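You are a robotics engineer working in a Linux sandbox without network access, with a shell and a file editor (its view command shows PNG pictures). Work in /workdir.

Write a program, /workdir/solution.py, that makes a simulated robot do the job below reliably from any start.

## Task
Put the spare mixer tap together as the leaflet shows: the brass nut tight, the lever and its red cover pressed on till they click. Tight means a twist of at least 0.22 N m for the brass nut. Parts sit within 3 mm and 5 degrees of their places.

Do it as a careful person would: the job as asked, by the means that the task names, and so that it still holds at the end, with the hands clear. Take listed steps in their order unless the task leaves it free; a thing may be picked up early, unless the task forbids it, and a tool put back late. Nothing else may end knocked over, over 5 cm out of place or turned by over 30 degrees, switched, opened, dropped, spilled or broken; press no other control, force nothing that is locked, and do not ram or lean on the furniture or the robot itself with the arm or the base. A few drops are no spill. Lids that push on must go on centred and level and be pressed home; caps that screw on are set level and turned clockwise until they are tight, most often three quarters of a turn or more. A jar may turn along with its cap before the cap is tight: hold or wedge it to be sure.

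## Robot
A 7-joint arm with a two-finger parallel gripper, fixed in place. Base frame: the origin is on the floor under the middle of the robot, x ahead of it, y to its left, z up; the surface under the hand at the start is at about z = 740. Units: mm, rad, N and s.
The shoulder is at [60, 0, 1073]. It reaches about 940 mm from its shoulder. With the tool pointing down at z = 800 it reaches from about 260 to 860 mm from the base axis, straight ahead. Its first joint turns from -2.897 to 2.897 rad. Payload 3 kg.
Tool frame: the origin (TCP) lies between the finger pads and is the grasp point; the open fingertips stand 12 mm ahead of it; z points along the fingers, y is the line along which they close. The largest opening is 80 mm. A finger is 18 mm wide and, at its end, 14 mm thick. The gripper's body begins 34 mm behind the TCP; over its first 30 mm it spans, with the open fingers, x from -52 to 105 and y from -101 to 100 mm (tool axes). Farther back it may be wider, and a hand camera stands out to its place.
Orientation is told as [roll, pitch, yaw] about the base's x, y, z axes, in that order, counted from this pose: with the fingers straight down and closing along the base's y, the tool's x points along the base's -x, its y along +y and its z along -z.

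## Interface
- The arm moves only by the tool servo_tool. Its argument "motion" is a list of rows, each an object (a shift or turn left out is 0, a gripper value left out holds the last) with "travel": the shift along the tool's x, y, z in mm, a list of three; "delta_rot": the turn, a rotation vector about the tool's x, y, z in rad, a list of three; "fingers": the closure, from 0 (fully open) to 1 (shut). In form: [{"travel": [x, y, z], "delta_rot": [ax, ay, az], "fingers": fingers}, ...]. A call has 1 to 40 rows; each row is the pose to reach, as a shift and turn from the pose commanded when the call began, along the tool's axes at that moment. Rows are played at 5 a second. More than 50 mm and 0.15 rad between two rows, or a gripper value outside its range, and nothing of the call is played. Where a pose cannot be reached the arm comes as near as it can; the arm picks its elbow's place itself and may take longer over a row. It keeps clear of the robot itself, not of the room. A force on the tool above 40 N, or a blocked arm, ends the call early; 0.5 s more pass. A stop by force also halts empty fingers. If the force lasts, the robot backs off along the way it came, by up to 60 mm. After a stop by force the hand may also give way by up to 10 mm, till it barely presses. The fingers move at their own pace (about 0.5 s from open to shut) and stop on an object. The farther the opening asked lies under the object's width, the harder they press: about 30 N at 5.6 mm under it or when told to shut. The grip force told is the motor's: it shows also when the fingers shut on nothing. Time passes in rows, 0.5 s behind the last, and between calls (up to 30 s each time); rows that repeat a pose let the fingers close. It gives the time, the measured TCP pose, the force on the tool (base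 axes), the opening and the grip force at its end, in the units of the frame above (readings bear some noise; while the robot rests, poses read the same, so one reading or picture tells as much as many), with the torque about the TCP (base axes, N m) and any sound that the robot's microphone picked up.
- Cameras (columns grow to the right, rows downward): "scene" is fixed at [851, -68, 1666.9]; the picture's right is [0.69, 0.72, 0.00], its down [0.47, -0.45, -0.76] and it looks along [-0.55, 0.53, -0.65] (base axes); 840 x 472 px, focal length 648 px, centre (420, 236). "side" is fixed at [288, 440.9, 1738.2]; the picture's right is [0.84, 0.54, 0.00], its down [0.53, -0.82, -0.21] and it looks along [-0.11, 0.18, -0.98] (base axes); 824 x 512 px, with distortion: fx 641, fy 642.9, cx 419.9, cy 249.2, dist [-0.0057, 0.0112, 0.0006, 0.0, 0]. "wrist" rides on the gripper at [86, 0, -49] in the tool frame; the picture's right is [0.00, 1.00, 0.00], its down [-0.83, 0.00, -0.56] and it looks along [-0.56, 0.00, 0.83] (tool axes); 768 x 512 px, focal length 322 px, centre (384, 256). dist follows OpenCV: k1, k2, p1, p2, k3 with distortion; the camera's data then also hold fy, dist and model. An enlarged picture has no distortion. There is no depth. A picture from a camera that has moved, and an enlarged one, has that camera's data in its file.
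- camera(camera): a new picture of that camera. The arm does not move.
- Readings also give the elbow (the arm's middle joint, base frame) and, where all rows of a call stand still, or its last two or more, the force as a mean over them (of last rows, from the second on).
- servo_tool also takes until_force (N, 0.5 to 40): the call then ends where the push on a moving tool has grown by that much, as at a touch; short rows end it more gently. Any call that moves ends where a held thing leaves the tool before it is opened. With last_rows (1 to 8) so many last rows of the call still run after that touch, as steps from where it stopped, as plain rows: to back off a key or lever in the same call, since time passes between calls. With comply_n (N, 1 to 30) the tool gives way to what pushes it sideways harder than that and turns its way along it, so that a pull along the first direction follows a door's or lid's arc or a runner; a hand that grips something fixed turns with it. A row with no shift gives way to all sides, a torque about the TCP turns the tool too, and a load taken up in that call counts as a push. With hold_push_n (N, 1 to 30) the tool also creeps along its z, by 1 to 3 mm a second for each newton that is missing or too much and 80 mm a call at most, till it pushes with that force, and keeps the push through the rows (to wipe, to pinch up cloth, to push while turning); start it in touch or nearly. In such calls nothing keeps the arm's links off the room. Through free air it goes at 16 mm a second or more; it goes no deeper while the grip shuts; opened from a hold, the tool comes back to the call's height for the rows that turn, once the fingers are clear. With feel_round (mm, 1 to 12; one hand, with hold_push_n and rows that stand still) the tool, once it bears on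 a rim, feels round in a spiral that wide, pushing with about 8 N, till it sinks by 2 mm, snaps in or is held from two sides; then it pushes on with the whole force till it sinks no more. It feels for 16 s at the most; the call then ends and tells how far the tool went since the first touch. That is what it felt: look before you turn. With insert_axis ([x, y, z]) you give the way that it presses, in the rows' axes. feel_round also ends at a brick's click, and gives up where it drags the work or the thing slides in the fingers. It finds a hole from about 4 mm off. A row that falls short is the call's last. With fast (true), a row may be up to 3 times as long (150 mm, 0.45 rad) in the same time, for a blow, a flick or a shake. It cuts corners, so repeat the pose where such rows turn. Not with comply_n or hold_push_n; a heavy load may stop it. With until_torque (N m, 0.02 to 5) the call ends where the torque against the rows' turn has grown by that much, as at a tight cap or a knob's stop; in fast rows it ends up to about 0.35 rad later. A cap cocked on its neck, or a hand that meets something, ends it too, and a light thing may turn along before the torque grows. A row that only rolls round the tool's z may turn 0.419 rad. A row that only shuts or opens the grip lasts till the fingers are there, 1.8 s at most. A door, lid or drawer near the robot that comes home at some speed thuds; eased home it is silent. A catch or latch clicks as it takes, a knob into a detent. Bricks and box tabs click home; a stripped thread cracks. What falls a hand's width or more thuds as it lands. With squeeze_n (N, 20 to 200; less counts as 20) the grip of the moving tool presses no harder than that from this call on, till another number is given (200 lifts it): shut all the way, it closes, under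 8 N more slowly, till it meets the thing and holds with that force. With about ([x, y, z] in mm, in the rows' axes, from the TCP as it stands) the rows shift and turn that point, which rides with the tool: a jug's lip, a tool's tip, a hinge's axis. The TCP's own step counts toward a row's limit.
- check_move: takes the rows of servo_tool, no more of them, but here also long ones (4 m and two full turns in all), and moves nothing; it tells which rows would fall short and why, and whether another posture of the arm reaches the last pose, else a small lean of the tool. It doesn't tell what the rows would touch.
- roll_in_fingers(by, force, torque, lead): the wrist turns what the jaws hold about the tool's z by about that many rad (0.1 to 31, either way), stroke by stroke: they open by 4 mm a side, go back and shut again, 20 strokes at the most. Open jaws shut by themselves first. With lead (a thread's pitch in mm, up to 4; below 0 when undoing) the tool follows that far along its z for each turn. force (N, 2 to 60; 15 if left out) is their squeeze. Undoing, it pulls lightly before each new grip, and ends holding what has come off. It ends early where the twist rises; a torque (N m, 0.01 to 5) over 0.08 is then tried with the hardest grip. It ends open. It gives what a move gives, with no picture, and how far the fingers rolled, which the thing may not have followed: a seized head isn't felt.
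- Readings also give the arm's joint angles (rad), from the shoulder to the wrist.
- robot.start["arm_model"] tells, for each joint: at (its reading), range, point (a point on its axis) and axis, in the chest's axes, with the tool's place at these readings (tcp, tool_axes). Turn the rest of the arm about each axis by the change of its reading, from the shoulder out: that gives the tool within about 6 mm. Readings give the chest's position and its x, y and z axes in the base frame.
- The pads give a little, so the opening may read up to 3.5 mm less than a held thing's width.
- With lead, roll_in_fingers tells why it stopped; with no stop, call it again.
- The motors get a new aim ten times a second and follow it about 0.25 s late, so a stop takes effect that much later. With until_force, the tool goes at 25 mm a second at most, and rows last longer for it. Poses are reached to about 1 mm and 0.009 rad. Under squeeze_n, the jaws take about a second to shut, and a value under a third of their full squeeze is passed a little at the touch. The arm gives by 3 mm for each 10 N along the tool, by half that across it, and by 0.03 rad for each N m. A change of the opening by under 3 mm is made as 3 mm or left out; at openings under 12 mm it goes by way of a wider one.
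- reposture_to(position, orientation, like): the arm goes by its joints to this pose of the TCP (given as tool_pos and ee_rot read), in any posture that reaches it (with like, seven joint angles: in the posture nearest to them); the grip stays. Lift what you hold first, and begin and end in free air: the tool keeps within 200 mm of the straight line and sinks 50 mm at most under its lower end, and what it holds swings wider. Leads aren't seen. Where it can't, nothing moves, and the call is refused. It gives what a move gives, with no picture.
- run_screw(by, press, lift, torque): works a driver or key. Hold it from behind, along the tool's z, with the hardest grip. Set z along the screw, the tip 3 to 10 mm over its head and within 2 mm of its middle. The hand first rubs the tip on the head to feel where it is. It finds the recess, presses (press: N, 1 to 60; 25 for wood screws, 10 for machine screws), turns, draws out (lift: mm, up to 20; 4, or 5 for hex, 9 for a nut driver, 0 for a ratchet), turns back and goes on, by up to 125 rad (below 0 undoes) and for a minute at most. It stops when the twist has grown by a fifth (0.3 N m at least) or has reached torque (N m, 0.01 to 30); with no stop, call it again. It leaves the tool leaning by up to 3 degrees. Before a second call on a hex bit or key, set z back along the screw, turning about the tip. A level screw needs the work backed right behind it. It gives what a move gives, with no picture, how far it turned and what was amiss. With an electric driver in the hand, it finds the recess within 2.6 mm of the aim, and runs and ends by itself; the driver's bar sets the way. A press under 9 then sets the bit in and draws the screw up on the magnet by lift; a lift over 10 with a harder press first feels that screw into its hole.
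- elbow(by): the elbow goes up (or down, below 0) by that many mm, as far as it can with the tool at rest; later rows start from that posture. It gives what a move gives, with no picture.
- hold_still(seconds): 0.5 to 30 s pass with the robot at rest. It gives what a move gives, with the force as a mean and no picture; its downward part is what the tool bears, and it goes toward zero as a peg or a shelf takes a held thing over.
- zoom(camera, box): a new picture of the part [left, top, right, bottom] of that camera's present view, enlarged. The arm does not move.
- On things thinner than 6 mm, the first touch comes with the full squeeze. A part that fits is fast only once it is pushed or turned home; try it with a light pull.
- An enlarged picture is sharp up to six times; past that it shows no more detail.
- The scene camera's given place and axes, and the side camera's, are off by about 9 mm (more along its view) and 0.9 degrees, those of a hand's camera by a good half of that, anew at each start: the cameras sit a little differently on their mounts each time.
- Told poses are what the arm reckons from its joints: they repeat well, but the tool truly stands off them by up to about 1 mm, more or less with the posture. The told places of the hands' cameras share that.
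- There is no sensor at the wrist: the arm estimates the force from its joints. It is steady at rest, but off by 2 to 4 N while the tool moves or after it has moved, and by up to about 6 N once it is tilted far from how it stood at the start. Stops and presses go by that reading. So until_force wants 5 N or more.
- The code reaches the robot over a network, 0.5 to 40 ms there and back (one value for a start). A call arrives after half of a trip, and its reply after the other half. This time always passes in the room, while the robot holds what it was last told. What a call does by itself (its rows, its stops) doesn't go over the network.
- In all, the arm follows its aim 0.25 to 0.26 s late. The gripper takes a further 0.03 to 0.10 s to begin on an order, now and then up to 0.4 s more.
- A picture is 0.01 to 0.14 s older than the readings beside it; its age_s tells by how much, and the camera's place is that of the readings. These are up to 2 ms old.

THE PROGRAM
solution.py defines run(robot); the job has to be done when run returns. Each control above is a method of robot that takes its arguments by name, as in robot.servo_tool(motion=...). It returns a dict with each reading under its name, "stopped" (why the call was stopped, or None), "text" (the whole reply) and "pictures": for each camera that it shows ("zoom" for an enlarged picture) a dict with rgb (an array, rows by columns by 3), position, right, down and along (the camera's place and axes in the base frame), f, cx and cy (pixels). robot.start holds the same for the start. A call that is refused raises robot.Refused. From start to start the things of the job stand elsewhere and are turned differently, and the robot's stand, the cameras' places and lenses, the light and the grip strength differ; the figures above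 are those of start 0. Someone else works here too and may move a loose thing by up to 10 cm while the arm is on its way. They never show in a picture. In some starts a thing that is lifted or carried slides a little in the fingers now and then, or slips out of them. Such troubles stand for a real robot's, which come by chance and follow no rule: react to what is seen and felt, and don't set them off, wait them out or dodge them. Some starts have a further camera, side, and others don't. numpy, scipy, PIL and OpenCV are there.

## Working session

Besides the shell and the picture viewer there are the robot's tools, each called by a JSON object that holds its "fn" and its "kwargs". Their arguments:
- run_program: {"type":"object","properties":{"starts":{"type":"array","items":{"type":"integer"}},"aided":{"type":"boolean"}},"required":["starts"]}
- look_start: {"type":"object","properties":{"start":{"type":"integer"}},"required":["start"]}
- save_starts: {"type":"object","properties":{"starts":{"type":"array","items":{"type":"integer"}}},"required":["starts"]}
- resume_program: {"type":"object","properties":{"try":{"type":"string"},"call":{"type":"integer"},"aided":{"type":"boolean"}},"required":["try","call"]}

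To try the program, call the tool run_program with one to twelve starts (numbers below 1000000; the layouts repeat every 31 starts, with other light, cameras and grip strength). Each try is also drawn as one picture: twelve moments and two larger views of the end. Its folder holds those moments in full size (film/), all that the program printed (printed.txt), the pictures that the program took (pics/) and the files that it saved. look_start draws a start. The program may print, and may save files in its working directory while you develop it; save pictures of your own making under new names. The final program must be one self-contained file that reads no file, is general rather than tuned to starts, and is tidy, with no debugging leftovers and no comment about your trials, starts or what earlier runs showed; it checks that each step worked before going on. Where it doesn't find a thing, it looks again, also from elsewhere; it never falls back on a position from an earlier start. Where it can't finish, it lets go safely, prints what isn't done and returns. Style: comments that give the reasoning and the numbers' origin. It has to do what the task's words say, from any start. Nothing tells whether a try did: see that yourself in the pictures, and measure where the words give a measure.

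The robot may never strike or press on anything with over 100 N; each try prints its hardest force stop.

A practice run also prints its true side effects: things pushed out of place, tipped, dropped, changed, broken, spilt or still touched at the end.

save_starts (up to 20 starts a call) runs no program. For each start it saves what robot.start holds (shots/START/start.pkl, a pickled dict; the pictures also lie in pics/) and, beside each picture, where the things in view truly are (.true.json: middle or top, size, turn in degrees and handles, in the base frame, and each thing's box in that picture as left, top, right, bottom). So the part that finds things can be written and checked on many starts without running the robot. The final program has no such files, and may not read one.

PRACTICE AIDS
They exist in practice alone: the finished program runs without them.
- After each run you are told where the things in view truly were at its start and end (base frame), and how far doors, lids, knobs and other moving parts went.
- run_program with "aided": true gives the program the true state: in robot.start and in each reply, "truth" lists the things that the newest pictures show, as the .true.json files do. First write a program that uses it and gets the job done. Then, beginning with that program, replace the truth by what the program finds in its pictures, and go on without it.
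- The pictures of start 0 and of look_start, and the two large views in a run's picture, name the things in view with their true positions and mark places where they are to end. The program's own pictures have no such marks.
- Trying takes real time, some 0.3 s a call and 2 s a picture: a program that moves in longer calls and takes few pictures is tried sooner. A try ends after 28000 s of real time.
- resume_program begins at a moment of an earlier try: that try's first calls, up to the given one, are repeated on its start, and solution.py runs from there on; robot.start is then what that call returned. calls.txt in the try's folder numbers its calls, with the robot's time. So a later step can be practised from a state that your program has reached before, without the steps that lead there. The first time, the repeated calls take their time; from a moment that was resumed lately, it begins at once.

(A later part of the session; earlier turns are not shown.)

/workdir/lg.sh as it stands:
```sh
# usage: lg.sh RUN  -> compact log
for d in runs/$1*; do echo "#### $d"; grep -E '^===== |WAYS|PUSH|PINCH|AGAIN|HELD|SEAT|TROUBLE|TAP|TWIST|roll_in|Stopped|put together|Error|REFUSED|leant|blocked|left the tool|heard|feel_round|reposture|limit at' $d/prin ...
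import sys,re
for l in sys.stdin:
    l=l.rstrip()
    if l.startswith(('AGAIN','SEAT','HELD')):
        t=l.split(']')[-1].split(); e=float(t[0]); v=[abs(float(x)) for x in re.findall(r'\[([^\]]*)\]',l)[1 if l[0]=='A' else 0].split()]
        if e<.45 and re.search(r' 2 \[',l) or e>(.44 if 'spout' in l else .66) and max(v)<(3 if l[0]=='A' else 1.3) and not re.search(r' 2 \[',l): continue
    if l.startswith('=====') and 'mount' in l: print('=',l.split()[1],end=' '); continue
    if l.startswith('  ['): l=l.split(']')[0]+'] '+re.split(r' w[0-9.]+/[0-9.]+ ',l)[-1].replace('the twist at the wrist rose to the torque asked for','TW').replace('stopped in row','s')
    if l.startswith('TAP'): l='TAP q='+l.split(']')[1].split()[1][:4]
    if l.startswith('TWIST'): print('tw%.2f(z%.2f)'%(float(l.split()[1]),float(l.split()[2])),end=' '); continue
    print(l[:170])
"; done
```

{"fn": "run_program", "kwargs": {"starts": [52,53,54,55,56,57,58,59,60,61]}}

```text
start 52: the program ran to its end; ended at 1053 s after 478 calls; force stops 0; side effects: none; picture: runs/039_start52/film.png
truly, at the start (base frame, mm): base seal middle [373.0, 456.0, 762.0], turned -38.0 degrees; plinth ring middle [644.0, 278.0, 747.0], turned -45.0 degrees; slip ring middle [429.0, 527.0, 762.0], turned -38.0 degrees; swivel spout middle [532.0, 260.0, 771.0], turned 138.0 degrees; slip ring middle [485.0, 598.0, 762.0], turned -38.0 degrees; tap cartridge middle [685.0, 201.0, 774.0], turned -21.0 degrees; dome cover middle [587.0, 97.0, 758.0], turned 107.0 degrees; brass nut middle [672.0, 470.0, 748.0], turned 144.0 degrees; spare tap lever middle [826.0, 301.0, 758.0], turned -24.0 degrees; screw cover middle [538.0, 486.0, 746.0], turned -34.0 degrees; tap parts board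 middle [394.0, 555.0, 766.0], turned -38.0 degrees; rail knob middle [271.0, 617.0, 752.0], turned -45.0 degrees
truly, at the end (base frame, mm): base seal middle [565.0, 381.0, 755.0], turned -113.0 degrees; plinth ring middle [564.0, 380.0, 764.0], turned -90.0 degrees; slip ring middle [564.0, 380.0, 774.0], turned -54.0 degrees; swivel spout middle [512.0, 433.0, 819.0], turned -45.0 degrees; slip ring middle [564.0, 381.0, 835.0], turned -38.0 degrees; tap cartridge middle [564.0, 380.0, 859.0], turned 0.0 degrees; dome cover middle [564.0, 381.0, 856.0], turned 139.0 degrees; brass nut middle [564.0, 380.0, 855.0], turned 90.0 degrees; spare tap lever middle [479.0, 202.0, 757.0], turned -82.0 degrees; screw cover middle [326.0, 271.0, 746.0], turned -34.0 degrees; tap parts board middle [394.0, 555.0, 766.0], turned -38.0 degrees
===========================================================================================================================================================================================================================================================================================================================================================================================================================================================================================================================================================================================================================================================================================================================================================================================================================================================================================================================================================================================================================================================================================================================================================================================================================================================================================================================================================================================================================================================================================================================================================================================================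========================================================================================================================================================================================================================================================================================================================================================================================================================================================================================================================================================================================================================================================================================================================================================================================================================================================================================================================================================================================

start 53: the program ran to its end; ended at 949 s after 459 calls; force stops 0; side effects: none; picture: runs/039_start53/film.png
truly, at the start (base frame, mm): base seal middle [471.0, 28.0, 762.0], turned -99.0 degrees; plinth ring middle [665.0, -287.0, 747.0], turned 6.0 degrees; slip ring middle [560.0, 14.0, 762.0], turned -99.0 degrees; swivel spout middle [652.0, 161.0, 772.0], turned 168.0 degrees; slip ring middle [649.0, -1.0, 762.0], turned -99.0 degrees; tap cartridge middle [756.0, -78.0, 774.0], turned 96.0 degrees; dome cover middle [487.0, -252.0, 758.0], turned 156.0 degrees; brass nut middle [559.0, -418.0, 748.0], turned -162.0 degrees; spare tap lever middle [669.0, -448.0, 758.0], turned -4.0 degrees; screw cover middle [731.0, -285.0, 746.0], turned 31.0 degrees; tap parts board middle [567.0, 58.0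, 766.0], turned -99.0 degrees; rail knob middle [578.0, 245.0, 752.0], turned -90.0 degrees
truly, at the end (base frame, mm): base seal middle [619.0, -129.0, 754.0], turned -113.0 degrees; plinth ring middle [618.0, -130.0, 764.0], turned 14.0 degrees; slip ring middle [618.0, -129.0, 835.0], turned -112.0 degrees; swivel spout middle [618.0, -56.0, 819.0], turned -90.0 degrees; slip ring middle [618.0, -130.0, 774.0], turned -134.0 degrees; tap cartridge middle [618.0, -130.0, 859.0], turned 90.0 degrees; dome cover middle [617.0, -130.0, 856.0], turned 173.0 degrees; brass nut middle [618.0, -130.0, 855.0], turned -160.0 degrees; spare tap lever middle [618.0, -92.0, 895.0], turned -90.0 degrees; screw cover middle [618.0, -130.0, 908.0], turned -87.0 degrees; tap parts board middle [567.0, 58.0, 766.0], turned -99.0 degrees; tap leaflet middle [920.0, -72.0, 873.0], turned -90.0 degrees
=====================================================================================================================================================================================================================================================================================================================================================================================================================================================================================================================================================================================================================================================================================================================================================================================================================================================================================================================================================================================================================================================================================================================================================================================================================================================================================================================================================================================================================================================================================================================================================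==============================================================================================================================================================================================================================================================================================================================================================================================================================================================================================================================================================================================================================================================================================================================================================================================================================================================================================================================================================================================================================================

start 54: the program ran to its end; ended at 688 s after 329 calls; force stops 0; side effects: none; picture: runs/039_start54/film.png
truly, at the start (base frame, mm): base seal middle [350.0, 492.0, 762.0], turned -36.0 degrees; plinth ring middle [527.0, 340.0, 747.0], turned -46.0 degrees; slip ring middle [403.0, 565.0, 762.0], turned -36.0 degrees; swivel spout middle [385.0, 339.0, 771.0], turned 168.0 degrees; slip ring middle [455.0, 638.0, 762.0], turned -36.0 degrees; tap cartridge middle [633.0, 426.0, 774.0], turned -63.0 degrees; dome cover middle [502.0, 215.0, 758.0], turned -120.0 degrees; brass nut middle [612.0, 568.0, 748.0], turned -22.0 degrees; spare tap lever middle [754.0, 201.0, 758.0], turned -179.0 degrees; screw cover middle [536.0, 713.0, 746.0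], turned 26.0 degrees; tap parts board middle [366.0, 591.0, 766.0], turned -36.0 degrees
truly, at the end (base frame, mm): base seal middle [529.0, 486.0, 755.0], turned -45.0 degrees; plinth ring middle [529.0, 487.0, 764.0], turned -37.0 degrees; slip ring middle [529.0, 486.0, 774.0], turned -47.0 degrees; swivel spout middle [477.0, 539.0, 819.0], turned -45.0 degrees; slip ring middle [529.0, 487.0, 835.0], turned -41.0 degrees; tap cartridge middle [529.0, 486.0, 859.0], turned -33.0 degrees; dome cover middle [528.0, 487.0, 856.0], turned -97.0 degrees; brass nut middle [529.0, 486.0, 855.0], turned 177.0 degrees; spare tap lever middle [502.0, 513.0, 895.0], turned -44.0 degrees; screw cover middle [529.0, 486.0, 908.0], turned 19.0 degrees; tap parts board middle [366.0, 591.0, 766.0], turned -36.0 degrees; tap leaflet middle [791.0, 654.0, 873.0], turned -43.0 degrees
=================================================================================================================================================================================================================================================================================================================================================================================================================================================================================================================================================================================================================================================================================================================================================================================================================================================================================================================================================================================================================================================================================================================================================================================================================================================================================================================================================================================================================================================================================================================================================================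==================================================================================================================================================================================================================================================================================================================================================================================================================================================================================================================================================================================================================================================================================================================================================================================================================================================================================================================================================================================================================================

start 55: the program ran to its end; ended at 636 s after 297 calls; force stops 0; side effects: none; picture: runs/039_start55/film.png
truly, at the start (base frame, mm): base seal middle [235.0, 558.0, 762.0], turned -57.0 degrees; plinth ring middle [590.0, 343.0, 747.0], turned 37.0 degrees; slip ring middle [311.0, 606.0, 762.0], turned -57.0 degrees; swivel spout middle [352.0, 487.0, 771.0], turned -134.0 degrees; slip ring middle [387.0, 655.0, 762.0], turned -57.0 degrees; tap cartridge middle [703.0, 385.0, 774.0], turned -106.0 degrees; dome cover middle [509.0, 386.0, 758.0], turned -31.0 degrees; brass nut middle [691.0, 479.0, 748.0], turned -120.0 degrees; spare tap lever middle [816.0, 318.0, 758.0], turned -147.0 degrees; screw cover middle [564.0, 523.0, 746.0], turned 66.0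 degrees
truly, at the end (base frame, mm): base seal middle [459.0, 486.0, 755.0], turned -93.0 degrees; plinth ring middle [459.0, 487.0, 764.0], turned 57.0 degrees; slip ring middle [459.0, 486.0, 774.0], turned -74.0 degrees; swivel spout middle [406.0, 539.0, 819.0], turned -45.0 degrees; slip ring middle [458.0, 487.0, 835.0], turned -67.0 degrees; tap cartridge middle [458.0, 486.0, 859.0], turned -86.0 degrees; dome cover middle [458.0, 487.0, 856.0], turned -56.0 degrees; brass nut middle [458.0, 486.0, 855.0], turned -130.0 degrees; spare tap lever middle [431.0, 512.0, 895.0], turned -44.0 degrees; screw cover middle [458.0, 486.0, 908.0], turned 71.0 degrees; tap leaflet middle [684.0, 712.0, 873.0], turned -45.0 degrees; tap parts board middle [287.0, 644.0, 766.0], turned -57.0 degrees
===================================================================================================================================================================================================================================================================================================================================================================================================================================================================================================================================================================================================================================================================================================================================================================================================================================================================================================================================================================================================================================================================================================================================================================================================================================================================================================================================================================================================================================================================================================================================================================================================================================================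================================================================================================================================================================================================================================================================================================================================================================================================================================================================================================================================================================================================================================================================================================================================================================================================================================================================================================================================================

start 56: the program ran to its end; ended at 663 s after 338 calls; force stops 0; side effects: none; picture: runs/039_start56/film.png
truly, at the start (base frame, mm): base seal middle [53.0, 563.0, 762.0], turned 8.0 degrees; plinth ring middle [399.0, 516.0, 747.0], turned 115.0 degrees; slip ring middle [40.0, 652.0, 762.0], turned 8.0 degrees; swivel spout middle [159.0, 544.0, 772.0], turned 80.0 degrees; slip ring middle [27.0, 741.0, 762.0], turned 8.0 degrees; tap cartridge middle [286.0, 803.0, 774.0], turned -139.0 degrees; dome cover middle [530.0, 546.0, 758.0], turned -74.0 degrees; brass nut middle [357.0, 691.0, 748.0], turned 27.0 degrees; spare tap lever middle [491.0, 737.0, 758.0], turned -26.0 degrees; screw cover middle [299.0, 570.0, 746.0], turned -135.0 degrees; rail knob middle [-145.0, 628.0, 752.0], turned 0.0 degrees; tap parts board middle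 [-5.0, 645.0, 766.0], turned 8.0 degrees; rail knob middle [-205.0, 628.0, 752.0], turned 0.0 degrees; cutlery pot middle [-175.0, 723.0, 787.0], turned 0.0 degrees
truly, at the end (base frame, mm): base seal middle [231.0, 669.0, 755.0], turned -1.0 degrees; plinth ring middle [230.0, 668.0, 764.0], turned 131.0 degrees; slip ring middle [231.0, 668.0, 774.0], turned -5.0 degrees; swivel spout middle [156.0, 668.0, 819.0], turned 0.0 degrees; slip ring middle [230.0, 668.0, 835.0], turned 2.0 degrees; tap cartridge middle [230.0, 668.0, 859.0], turned -132.0 degrees; dome cover middle [230.0, 668.0, 856.0], turned -51.0 degrees; brass nut middle [230.0, 668.0, 855.0], turned 24.0 degrees; spare tap lever middle [193.0, 667.0, 895.0], turned 1.0 degrees; screw cover middle [230.0, 668.0, 908.0], turned -142.0 degrees; tap leaflet middle [269.0, 967.0, 873.0], turned -2.0 degrees; tap parts board middle [-5.0, 645.0, 766.0], turned 8.0 degrees
================================================================================================================================================================================================================================================================================================================================================================================================================================================================================================================================================================================================================================================================================================================================================================================================================================================================================================================================================================================================================================================================================================================================================================================================================================================================================================================================================================================================================================================================================================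===================================================================================================================================================================================================================================================================================================================================================================================================================================================================================================================================================================================================================================================================================================================================================================================================================================================================================================================================================================================================================================================================================================

start 57: the program ran to its end; ended at 639 s after 323 calls; force stops 0; side effects: none; picture: runs/039_start57/film.png
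truly, at the start (base frame, mm): base seal middle [-8.0, 637.0, 762.0], turned -6.0 degrees; plinth ring middle [289.0, 664.0, 747.0], turned 162.0 degrees; slip ring middle [1.0, 727.0, 762.0], turned -6.0 degrees; swivel spout middle [-90.0, 719.0, 797.0], turned -96.0 degrees; slip ring middle [10.0, 816.0, 762.0], turned -6.0 degrees; tap cartridge middle [286.0, 741.0, 774.0], turned -46.0 degrees; dome cover middle [228.0, 541.0, 758.0], turned 75.0 degrees; brass nut middle [184.0, 786.0, 748.0], turned 91.0 degrees; spare tap lever middle [407.0, 746.0, 758.0], turned -112.0 degrees; screw cover middle [491.0, 489.0, 746.0], turned 8.0 degrees
truly, at the end (base frame, mm): base seal middle [180.0, 668.0, 755.0], turned -107.0 degrees; plinth ring middle [180.0, 668.0, 764.0], turned -170.0 degrees; slip ring middle [181.0, 668.0, 774.0], turned -98.0 degrees; swivel spout middle [106.0, 667.0, 819.0], turned 1.0 degrees; slip ring middle [179.0, 668.0, 835.0], turned 0.0 degrees; tap cartridge middle [180.0, 668.0, 859.0], turned -41.0 degrees; dome cover middle [180.0, 668.0, 856.0], turned 80.0 degrees; brass nut middle [180.0, 668.0, 855.0], turned 70.0 degrees; spare tap lever middle [143.0, 667.0, 895.0], turned 1.0 degrees; screw cover middle [180.0, 668.0, 908.0], turned 36.0 degrees; tap leaflet middle [180.0, 987.0, 873.0], turned 0.0 degrees; tap parts board middle [-44.0, 731.0, 766.0], turned -6.0 degrees
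================================================================================================================================================================================================================================================================================================================================================================================================================================================================================================================================================================================================================================================================================================================================================================================================================================================================================================================================================================================================================================================================================================================================================================================================================================================================================================================================================================================================================================================================================================================================================================================================================================================================================================================================================================================================================================================================================================================================================================================================================================================================================================================================================================================================================================================================================================================================================================================================================================================================================================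===================================================================================================

start 58: the program ran to its end; ended at 1045 s after 475 calls; force stops 0; side effects: none; picture: runs/039_start58/film.png
truly, at the start (base frame, mm): base seal middle [393.0, 432.0, 762.0], turned -44.0 degrees; plinth ring middle [504.0, 244.0, 747.0], turned -160.0 degrees; slip ring middle [456.0, 497.0, 762.0], turned -44.0 degrees; swivel spout middle [494.0, 265.0, 771.0], turned 132.0 degrees; slip ring middle [519.0, 561.0, 762.0], turned -44.0 degrees; tap cartridge middle [772.0, 301.0, 774.0], turned -24.0 degrees; dome cover middle [621.0, 520.0, 758.0], turned -78.0 degrees; brass nut middle [599.0, 104.0, 748.0], turned -103.0 degrees; spare tap lever middle [837.0, 344.0, 758.0], turned 144.0 degrees; screw cover middle [637.0, 236.0, 746.0], turned -81.0 degrees; tap parts board middle [424.0, 528.0, 766.0], turned -44.0 degrees; rail knob middle [271.0, 617.0, 752.0], turned -45.0 degrees
truly, at the end (base frame, mm): base seal middle [564.0, 381.0, 754.0], turned -66.0 degrees; plinth ring middle [564.0, 381.0, 764.0], turned -115.0 degrees; slip ring middle [565.0, 380.0, 774.0], turned -60.0 degrees; swivel spout middle [512.0, 433.0, 819.0], turned -45.0 degrees; slip ring middle [564.0, 381.0, 835.0], turned 143.0 degrees; tap cartridge middle [564.0, 380.0, 859.0], turned 131.0 degrees; dome cover middle [564.0, 381.0, 856.0], turned -86.0 degrees; brass nut middle [564.0, 380.0, 855.0], turned -124.0 degrees; spare tap lever middle [550.0, -274.0, 756.0], turned -153.0 degrees; screw cover middle [637.0, 236.0, 746.0], turned -81.0 degrees; cutlery pot middle [317.0, 706.0, 787.0], turned -45.0 degrees; rail knob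 middle [271.0, 617.0, 752.0], turned -45.0 degrees; tap parts board middle [424.0, 528.0, 766.0], turned -44.0 degrees; rail knob middle [228.0, 660.0, 752.0], turned -45.0 degrees; cloth rail middle [264.0, 879.0, 747.0], turned -45.0 degrees
===========================================================================================================================================================================================================================================================================================================================================================================================================================================================================================================================================================================================================================================================================================================================================================================================================================================================================================================================================================================================================================================================================================================================================================================================================================================================================================================================================================================================================================================================================================================================================================================================================================================================================================================================================================================================================================================================================================================================================================================================================================================================================================================================================================================================================================================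========================================================================================================================================================================================================================================================================================================================================================

start 59: the program ran to its end; ended at 290 s after 136 calls; force stops 0; side effects: none; picture: runs/039_start59/film.png
truly, at the start (base frame, mm): base seal middle [71.0, 524.0, 762.0], turned -33.0 degrees; plinth ring middle [471.0, 598.0, 747.0], turned -82.0 degrees; slip ring middle [120.0, 599.0, 762.0], turned -33.0 degrees; swivel spout middle [35.0, 635.0, 797.0], turned -123.0 degrees; slip ring middle [169.0, 674.0, 762.0], turned -33.0 degrees; tap cartridge middle [586.0, 608.0, 774.0], turned -139.0 degrees; dome cover middle [500.0, 716.0, 758.0], turned -50.0 degrees; brass nut middle [317.0, 744.0, 748.0], turned 43.0 degrees; spare tap lever middle [537.0, 497.0, 758.0], turned -162.0 degrees; screw cover middle [407.0, 649.0, 746.0], turned -39.0 degrees; rail knob middle [-95.0, 578.0, 752.0], turned 0.0 degrees; rail knob middle [-155.0, 578.0, 752.0], turned 0.0 degrees; cutlery pot middle [-125.0, 673.0, 787.0], turned 0.0 degrees; tap parts board middle [82.0, 624.0, 766.0], turned -33.0 degrees; rack base middle [-360.0, 623.0, 755.0], turned 0.0 degrees
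truly, at the end (base frame, mm): base seal middle [280.0, 619.0, 754.0], turned -138.0 degrees; plinth ring middle [280.0, 618.0, 764.0], turned -64.0 degrees; slip ring middle [280.0, 618.0, 773.0], turned -106.0 degrees; swivel spout middle [35.0, 635.0, 797.0], turned -123.0 degrees; slip ring middle [235.0, 425.0, 742.0], turned -39.0 degrees; tap cartridge middle [586.0, 608.0, 774.0], turned -139.0 degrees; dome cover middle [429.0, 767.0, 758.0], turned -56.0 degrees; brass nut middle [317.0, 744.0, 748.0], turned 43.0 degrees; spare tap lever middle [537.0, 497.0, 758.0], turned -162.0 degrees; screw cover middle [380.0, 390.0, 746.0], turned -48.0 degrees; tap parts board middle [82.0, 624.0, 766.0], turned -33.0 degrees; tap leaflet middle [297.0, 923.0, 873.0], turned 1.0 degrees
===========================================================================================================================================================================================================================================================================================================================================================================================================================================================================================================================================================================================================================================================================================================================================================================================================================================================================================================================================================================================================================================================================================================================================================================================================================================================================================================================================================================================================================================================================================================================================================================================================================================================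========================================================================================================================================================================================================================================================================================================================================================================================================================================================================================================================================================================================================================================================================================================================================================================================================================================================================================================================================

start 60: the program ran to its end; ended at 735 s after 358 calls; force stops 0; side effects: none; picture: runs/039_start60/film.png
truly, at the start (base frame, mm): base seal middle [10.0, 535.0, 762.0], turned 9.0 degrees; plinth ring middle [471.0, 702.0, 747.0], turned 92.0 degrees; slip ring middle [-5.0, 624.0, 762.0], turned 9.0 degrees; swivel spout middle [-148.0, 461.0, 760.0], turned 120.0 degrees; slip ring middle [-19.0, 713.0, 762.0], turned 9.0 degrees; tap cartridge middle [288.0, 637.0, 774.0], turned 98.0 degrees; dome cover middle [383.0, 566.0, 758.0], turned 4.0 degrees; brass nut middle [457.0, 781.0, 748.0], turned 100.0 degrees; spare tap lever middle [228.0, 787.0, 758.0], turned 69.0 degrees; screw cover middle [226.0, 524.0, 746.0], turned 163.0 degrees
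truly, at the end (base frame, mm): base seal middle [181.0, 668.0, 755.0], turned -23.0 degrees; plinth ring middle [180.0, 668.0, 764.0], turned 113.0 degrees; slip ring middle [180.0, 668.0, 774.0], turned -8.0 degrees; swivel spout middle [106.0, 668.0, 819.0], turned 0.0 degrees; slip ring middle [180.0, 668.0, 835.0], turned -7.0 degrees; tap cartridge middle [181.0, 668.0, 859.0], turned 156.0 degrees; dome cover middle [180.0, 668.0, 856.0], turned 24.0 degrees; brass nut middle [180.0, 668.0, 855.0], turned -21.0 degrees; spare tap lever middle [143.0, 667.0, 895.0], turned 1.0 degrees; screw cover middle [181.0, 668.0, 908.0], turned 168.0 degrees; tap leaflet middle [217.0, 969.0, 873.0], turned 2.0 degrees; tap parts board middle [-49.0, 617.0, 766.0], turned 9.0 degrees
======================================================================================================================================================================================================================================================================================================================================================================================================================================================================================================================================================================================================================================================================================================================================================================================================================================================================================================================================================================================================================================================================================================================================================================================================================================================================================================================================================================================================================================================================================================================================================================================================================================================================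=============================================================================================================================================================================================================================================================================================================================================================================================================================================================================================================================================================================================================================================================================================================================================================================================================================================================================================================================

start 61: the program ran to its end; ended at 741 s after 353 calls; force stops 0; side effects: none; picture: runs/039_start61/film.png
truly, at the start (base frame, mm): base seal middle [472.0, 430.0, 762.0], turned -45.0 degrees; plinth ring middle [711.0, 225.0, 747.0], turned 155.0 degrees; slip ring middle [536.0, 494.0, 762.0], turned -45.0 degrees; swivel spout middle [431.0, 654.0, 760.0], turned 40.0 degrees; slip ring middle [600.0, 557.0, 762.0], turned -45.0 degrees; tap cartridge middle [758.0, 414.0, 774.0], turned 61.0 degrees; dome cover middle [816.0, 261.0, 758.0], turned 115.0 degrees; brass nut middle [624.0, 47.0, 748.0], turned 20.0 degrees; spare tap lever middle [431.0, 214.0, 758.0], turned 24.0 degrees; screw cover middle [576.0, 175.0, 746.0], turned -89.0 degrees; rail knob middle [306.0, 582.0, 752.0], turned -45.0 degrees; rail knob middle [264.0, 624.0, 752.0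], turned -45.0 degrees
truly, at the end (base frame, mm): base seal middle [600.0, 345.0, 754.0], turned -26.0 degrees; plinth ring middle [599.0, 345.0, 764.0], turned 164.0 degrees; slip ring middle [600.0, 345.0, 774.0], turned -62.0 degrees; swivel spout middle [547.0, 397.0, 819.0], turned -45.0 degrees; slip ring middle [599.0, 345.0, 835.0], turned -57.0 degrees; tap cartridge middle [600.0, 345.0, 859.0], turned 62.0 degrees; dome cover middle [599.0, 345.0, 856.0], turned 125.0 degrees; brass nut middle [600.0, 345.0, 855.0], turned 21.0 degrees; spare tap lever middle [573.0, 371.0, 895.0], turned -44.0 degrees; screw cover middle [600.0, 345.0, 908.0], turned -72.0 degrees; tap parts board middle [504.0, 525.0, 766.0], turned -45.0 degrees; tap leaflet middle [825.0, 570.0, 873.0], turned -45.0 degrees
=====================================================================================================================================================================================================================================================================================================================================================================================================================================================================================================================================================================================================================================================================================================================================================================================================================================================================================================================================================================================================================================================================================================================================================================================================================================================================================================================================================================================================================================================================================================================================================================================================================================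==============================================================================================================================================================================================================================================================================================================================================================================================================================================================================================================================================================================================================================================================================================================================================================================================================================================================================================================================================================
```

```bash
cd /workdir; for s in 52 58 59; do sh lg.sh 039_start$s | cut -c1-200 | tail -32; grep -A12 Traceback runs/039_start$s/printed.txt | head -30; done
```

```text
SEAT base seal 2 [-3.49  5.84 96.93] [-46.84  -6.6   47.36] 0.92 0.9664671421051025
WAYS base seal [(0, 0.45, 1.11, [590.0, 406.0, 769.0]), (0, 0.41, 2.1, [590.0, 410.0, 771.0]), (0, 0.19, 0.91, [590.0, 398.0, 771.0]), (0, 0.19, 2.3, [588.0, 398.0, 770.0
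WAYS base seal [(0, 0.14, 2.35, [208.0, 148.0, 761.0]), (0, 0.13, 0.56, [207.0, 152.0, 761.0]), (0, 0.13, 2.6, [206.0, 144.0, 760.0]), (0, 0.13, 2.38, [205.0, 145.0, 760.
===== 0 base seal [326.07 271.31 740.9 ] [ 11.19 -21.14  14.87] 17
= 0 HELD base seal [-1.28 -0.3  -1.52] [ 2.33  0.01 -0.01] 0.9
SEAT base seal 1 [-0.5   0.22 -0.86] [ 0.09 -0.28 -0.  ] 0.26 0.04834633320569992
SEAT base seal 2 [-0.42  0.77 84.23] [2.3  2.48 0.02] 0.45 0.5758345127105713
SEAT base seal 2 [ 0.44 -0.17 69.95] [-8.57 -7.18  0.51] 0.85 0.9230940341949463
SEAT base seal 2 [ 0.45 -0.16 69.83] [-8.55 -7.16  0.23] 0.85 0.9148666858673096
SEAT base seal 2 [ 0.46 -0.14 69.71] [-8.52 -7.14  0.18] 0.85 0.9076128005981445
SEAT base seal 2 [ 0.47 -0.13 69.6 ] [-8.49 -7.13  0.12] 0.85 0.9019742012023926
SEAT base seal 2 [ 2.27 -0.13 53.52] [2.88 3.14 0.04] 0.46 0.5647141933441162
SEAT base seal 2 [ 2.3 -0.1 53.1] [2.63 3.34 0.04] 0.46 0.5509568452835083
= 1 = 2 ===== 3 red cover [326.07 271.31 740.1 ] [-0. -0. 13.] 33.8
===== 3 lever [725.09 -62.69 740.  ] [-57.67  -0.    32.14] 33.8
  [180] s 6: the held thing left the tool; the commanded pose is now the measured one
TROUBLE the lever slipped in the fingers
WAYS lever [(1, 0.72, 0.0, [699.0, -35.0, 757.0]), (1, 0.72, 0.0, [699.0, -35.0, 757.0]), (1, 0.16, 3.04, [698.0, -33.0, 748.0]), (0, 0.28, 1.6, [695.0, -32.0, 761.0])]
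= 3 = 4 = 5 = 6   [274] fingers rolled: 17.977 | strokes: 7
  [278] fingers rolled: 1.1 | strokes: 3 | stopped: TW
tw0.60(z0.16) = 7 HELD dome cover [-0.24 -0.08  2.1 ] [ 0.01  0.13 -0.  ] 0.8
= 8   [341] heard: thud | s 13: the held thing left the tool; the commanded pose is now the measured one
TROUBLE the lever slipped in the fingers
WAYS lever [(1, 0.86, 2.78, [786.0, 180.0, 757.0]), (1, 0.85, 2.77, [787.0, 180.0, 757.0]), (0, 0.3, 0.43, [790.0, 176.0, 763.0]), (0, 0.29, 0.43, [790.0, 176.0, 763.0])]
===== 8 lever [580.26 182.21 763.74] [-51.14  -1.65  19.43] 33.8
WAYS lever [(1, 0.85, 2.77, [479.0, 180.0, 756.0]), (1, 0.84, 2.76, [479.0, 180.0, 756.0]), (0, 0.32, 1.43, [476.0, 181.0, 762.0]), (0, 0.22, 1.63, [481.0, 180.0, 765.0])
===== 8 lever [531.16 214.25 781.04] [ 0.05  0.38 -3.06] 59
WAYS lever [(1, 0.74, 2.76, [483.0, 191.0, 756.0]), (1, 0.25, 2.98, [483.0, 191.0, 754.0]), (0, 0.27, 1.62, [481.0, 192.0, 761.0]), (0, 0.27, 0.16, [482.0, 196.0, 761.0])
===== 8 lever [495.25 162.85 780.39] [-0.   -0.39  1.94] 59
WAYS lever [(0, 0.51, 1.55, [479.0, 202.0, 767.0]), (0, 0.51, 1.55, [479.0, 202.0, 768.0]), (0, 0.33, 1.61, [491.0, 203.0, 771.0]), (0, 0.33, 1.61, [491.0, 203.0, 765.0])
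WAYS lever [(0, 0.52, 1.55, [480.0, 203.0, 767.0]), (0, 0.52, 1.55, [480.0, 203.0, 767.0]), (0, 0.33, 1.61, [492.0, 203.0, 770.0]), (0, 0.31, 1.61, [491.0, 203.0, 769.0])
Stopped: the lever wasn't found. Not done: lever, red cover.
#### runs/039_start58
TAP q=0.80
= 0 ===== 1 plinth ring [679.12 -32.97 740.  ] [ 0.39  0.   15.06] 74.5
= 1 TROUBLE the fingers met something on their way to the plinth ring
WAYS plinth ring [(1, 0.78, 0.01, [680.0, -34.0, 746.0]), (1, 0.78, 0.01, [680.0, -34.0, 746.0]), (1, 0.44, 3.14, [679.0, -34.0, 747.0]), (0, 0.44, 3.14, [679.0, -34.0, 7
===== 1 plinth ring [484.26 177.78 740.  ] [ 0.36 -0.15 19.06] 74.5
= 1 TROUBLE the fingers met something on their way to the plinth ring
WAYS plinth ring [(1, 0.78, 0.01, [486.0, 177.0, 746.0]), (1, 0.78, 0.01, [486.0, 177.0, 746.0]), (1, 0.44, 3.13, [486.0, 177.0, 747.0]), (0, 0.44, 3.13, [486.0, 177.0, 7
===== 1 plinth ring [696.6  -65.93 740.  ] [ 0.39  0.   19.06] 74.5
= 1 TROUBLE the fingers met something on their way to the plinth ring
WAYS plinth ring [(1, 0.76, 0.01, [698.0, -67.0, 746.0]), (1, 0.76, 0.01, [698.0, -67.0, 746.0]), (1, 0.27, 3.07, [699.0, -67.0, 745.0]), (1, 0.26, 3.07, [699.0, -67.0, 7
===== 1 spout [444.13 243.75 746.66] [-0.73  0.1  41.24] 71
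= 1 AGAIN plinth ring [688.76 -63.48 739.94] [-8.89  3.23 -0.06] [ 0. -0.  0.] 0.82 0.9414035677909851
TROUBLE the plinth ring lies 9 mm from where it was
= 1 = 2 ===== 3 lever [696.97 -27.97 740.  ] [-84.36   2.86  36.54] 33.8
= 3 = 4 = 5   [263] s 5: the held thing left the tool; the commanded pose is now the measured one
TROUBLE the cartridge slipped in the fingers
WAYS cartridge [(1, 0.84, 1.57, [825.0, 272.0, 757.0]), (1, 0.84, 1.57, [825.0, 271.0, 757.0]), (1, 0.84, 1.57, [825.0, 271.0, 758.0]), (0, 0.26, 1.6, [822.0, 266.0, 756.
===== 5 cartridge [471.44 172.39 757.44] [-0.66  4.98 45.34] 39.1
WAYS cartridge [(1, 0.85, 1.57, [497.0, 193.0, 757.0]), (1, 0.85, 1.57, [497.0, 192.0, 757.0]), (1, 0.85, 1.57, [497.0, 192.0, 757.0]), (0, 0.23, 1.59, [497.0, 193.0, 757
===== 5 cartridge [484.26 177.79 742.72] [ 0.    1.41 54.49] 39.1
= 5 = 6 HELD brass nut [-0.1   0.01  1.63] [0.02 0.54 0.  ] 0.88
  [365] fingers rolled: 17.977 | strokes: 7
  [369] fingers rolled: 2.81 | strokes: 4 | stopped: TW
tw0.41(z0.13) = 7 = 8   [435] heard: thud | s 14: the held thing left the tool; the commanded pose is now the measured one
TROUBLE the lever slipped in the fingers
WAYS lever [(0, 0.08, 1.6, [294.0, 708.0, 762.0]), (0, 0.08, 1.58, [283.0, 708.0, 765.0]), (0, 0.07, 1.51, [289.0, 707.0, 765.0]), (0, 0.06, 0.06, [295.0, 706.0, 756.0])]
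WAYS lever [(0, 0.16, 1.69, [623.0, 699.0, 764.0]), (0, 0.15, 1.62, [630.0, 690.0, 759.0]), (0, 0.15, 0.13, [631.0, 692.0, 755.0]), (0, 0.12, 3.0, [632.0, 688.0, 756.0])]
Stopped: the lever wasn't found. Not done: lever, red cover.
#### runs/039_start59
TAP q=0.73
= 0 SEAT base seal 1 [-0.39 -0.66 -1.15] [ 0.51 -0.24 -0.  ] 0.25 0.0010968523565679789
SEAT base seal 2 [ 0.36  0.48 94.22] [ 5.77 -7.77  0.02] 0.88 0.8532789945602417
SEAT base seal 2 [ 0.36  0.49 94.16] [ 5.81 -7.78 -0.04] 0.88 0.8512242436408997
SEAT base seal 2 [ 0.36  0.5  94.1 ] [ 5.85 -7.79 -0.02] 0.88 0.84907066822052
SEAT base seal 2 [ 0.37  0.51 94.04] [ 5.89 -7.79 -0.15] 0.87 0.8476099967956543
SEAT base seal 2 [ 0.86  0.65 95.1 ] [ 15.43 -16.08   0.86] 0.52 0.8029809594154358
= 1 = 2 HELD slip ring [-0.33 -0.04 -1.52] [ 0.09  0.39 -0.01] 0.77
===== 3 slip ring [235.3  425.28 741.1 ] [-0. -0. 12.] 72.2
===== 3 red cover [378.66 385.3  740.1 ] [-0. -0. 13.] 33.8
AGAIN red cover [406.57 650.19 740.49] [3.07 2.9  0.49] [-0. -0. -0.] 0.88 0.9604591131210327
===== 3 dome cover [577.22 376.94 740.  ] [ 0.59  0.45 21.24] 73.4
AGAIN dome cover [496.59 717.91 739.98] [ 0.14  3.76 -0.02] [-0. -0.  0.] 0.07 0.03145350515842438
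TROUBLE the dome cover isn't where it was
Stopped: index 0 is out of bounds for axis 0 with size 0. Not done: spout, slip ring, cartridge, brass nut, dome cover, lever, red cover.
```

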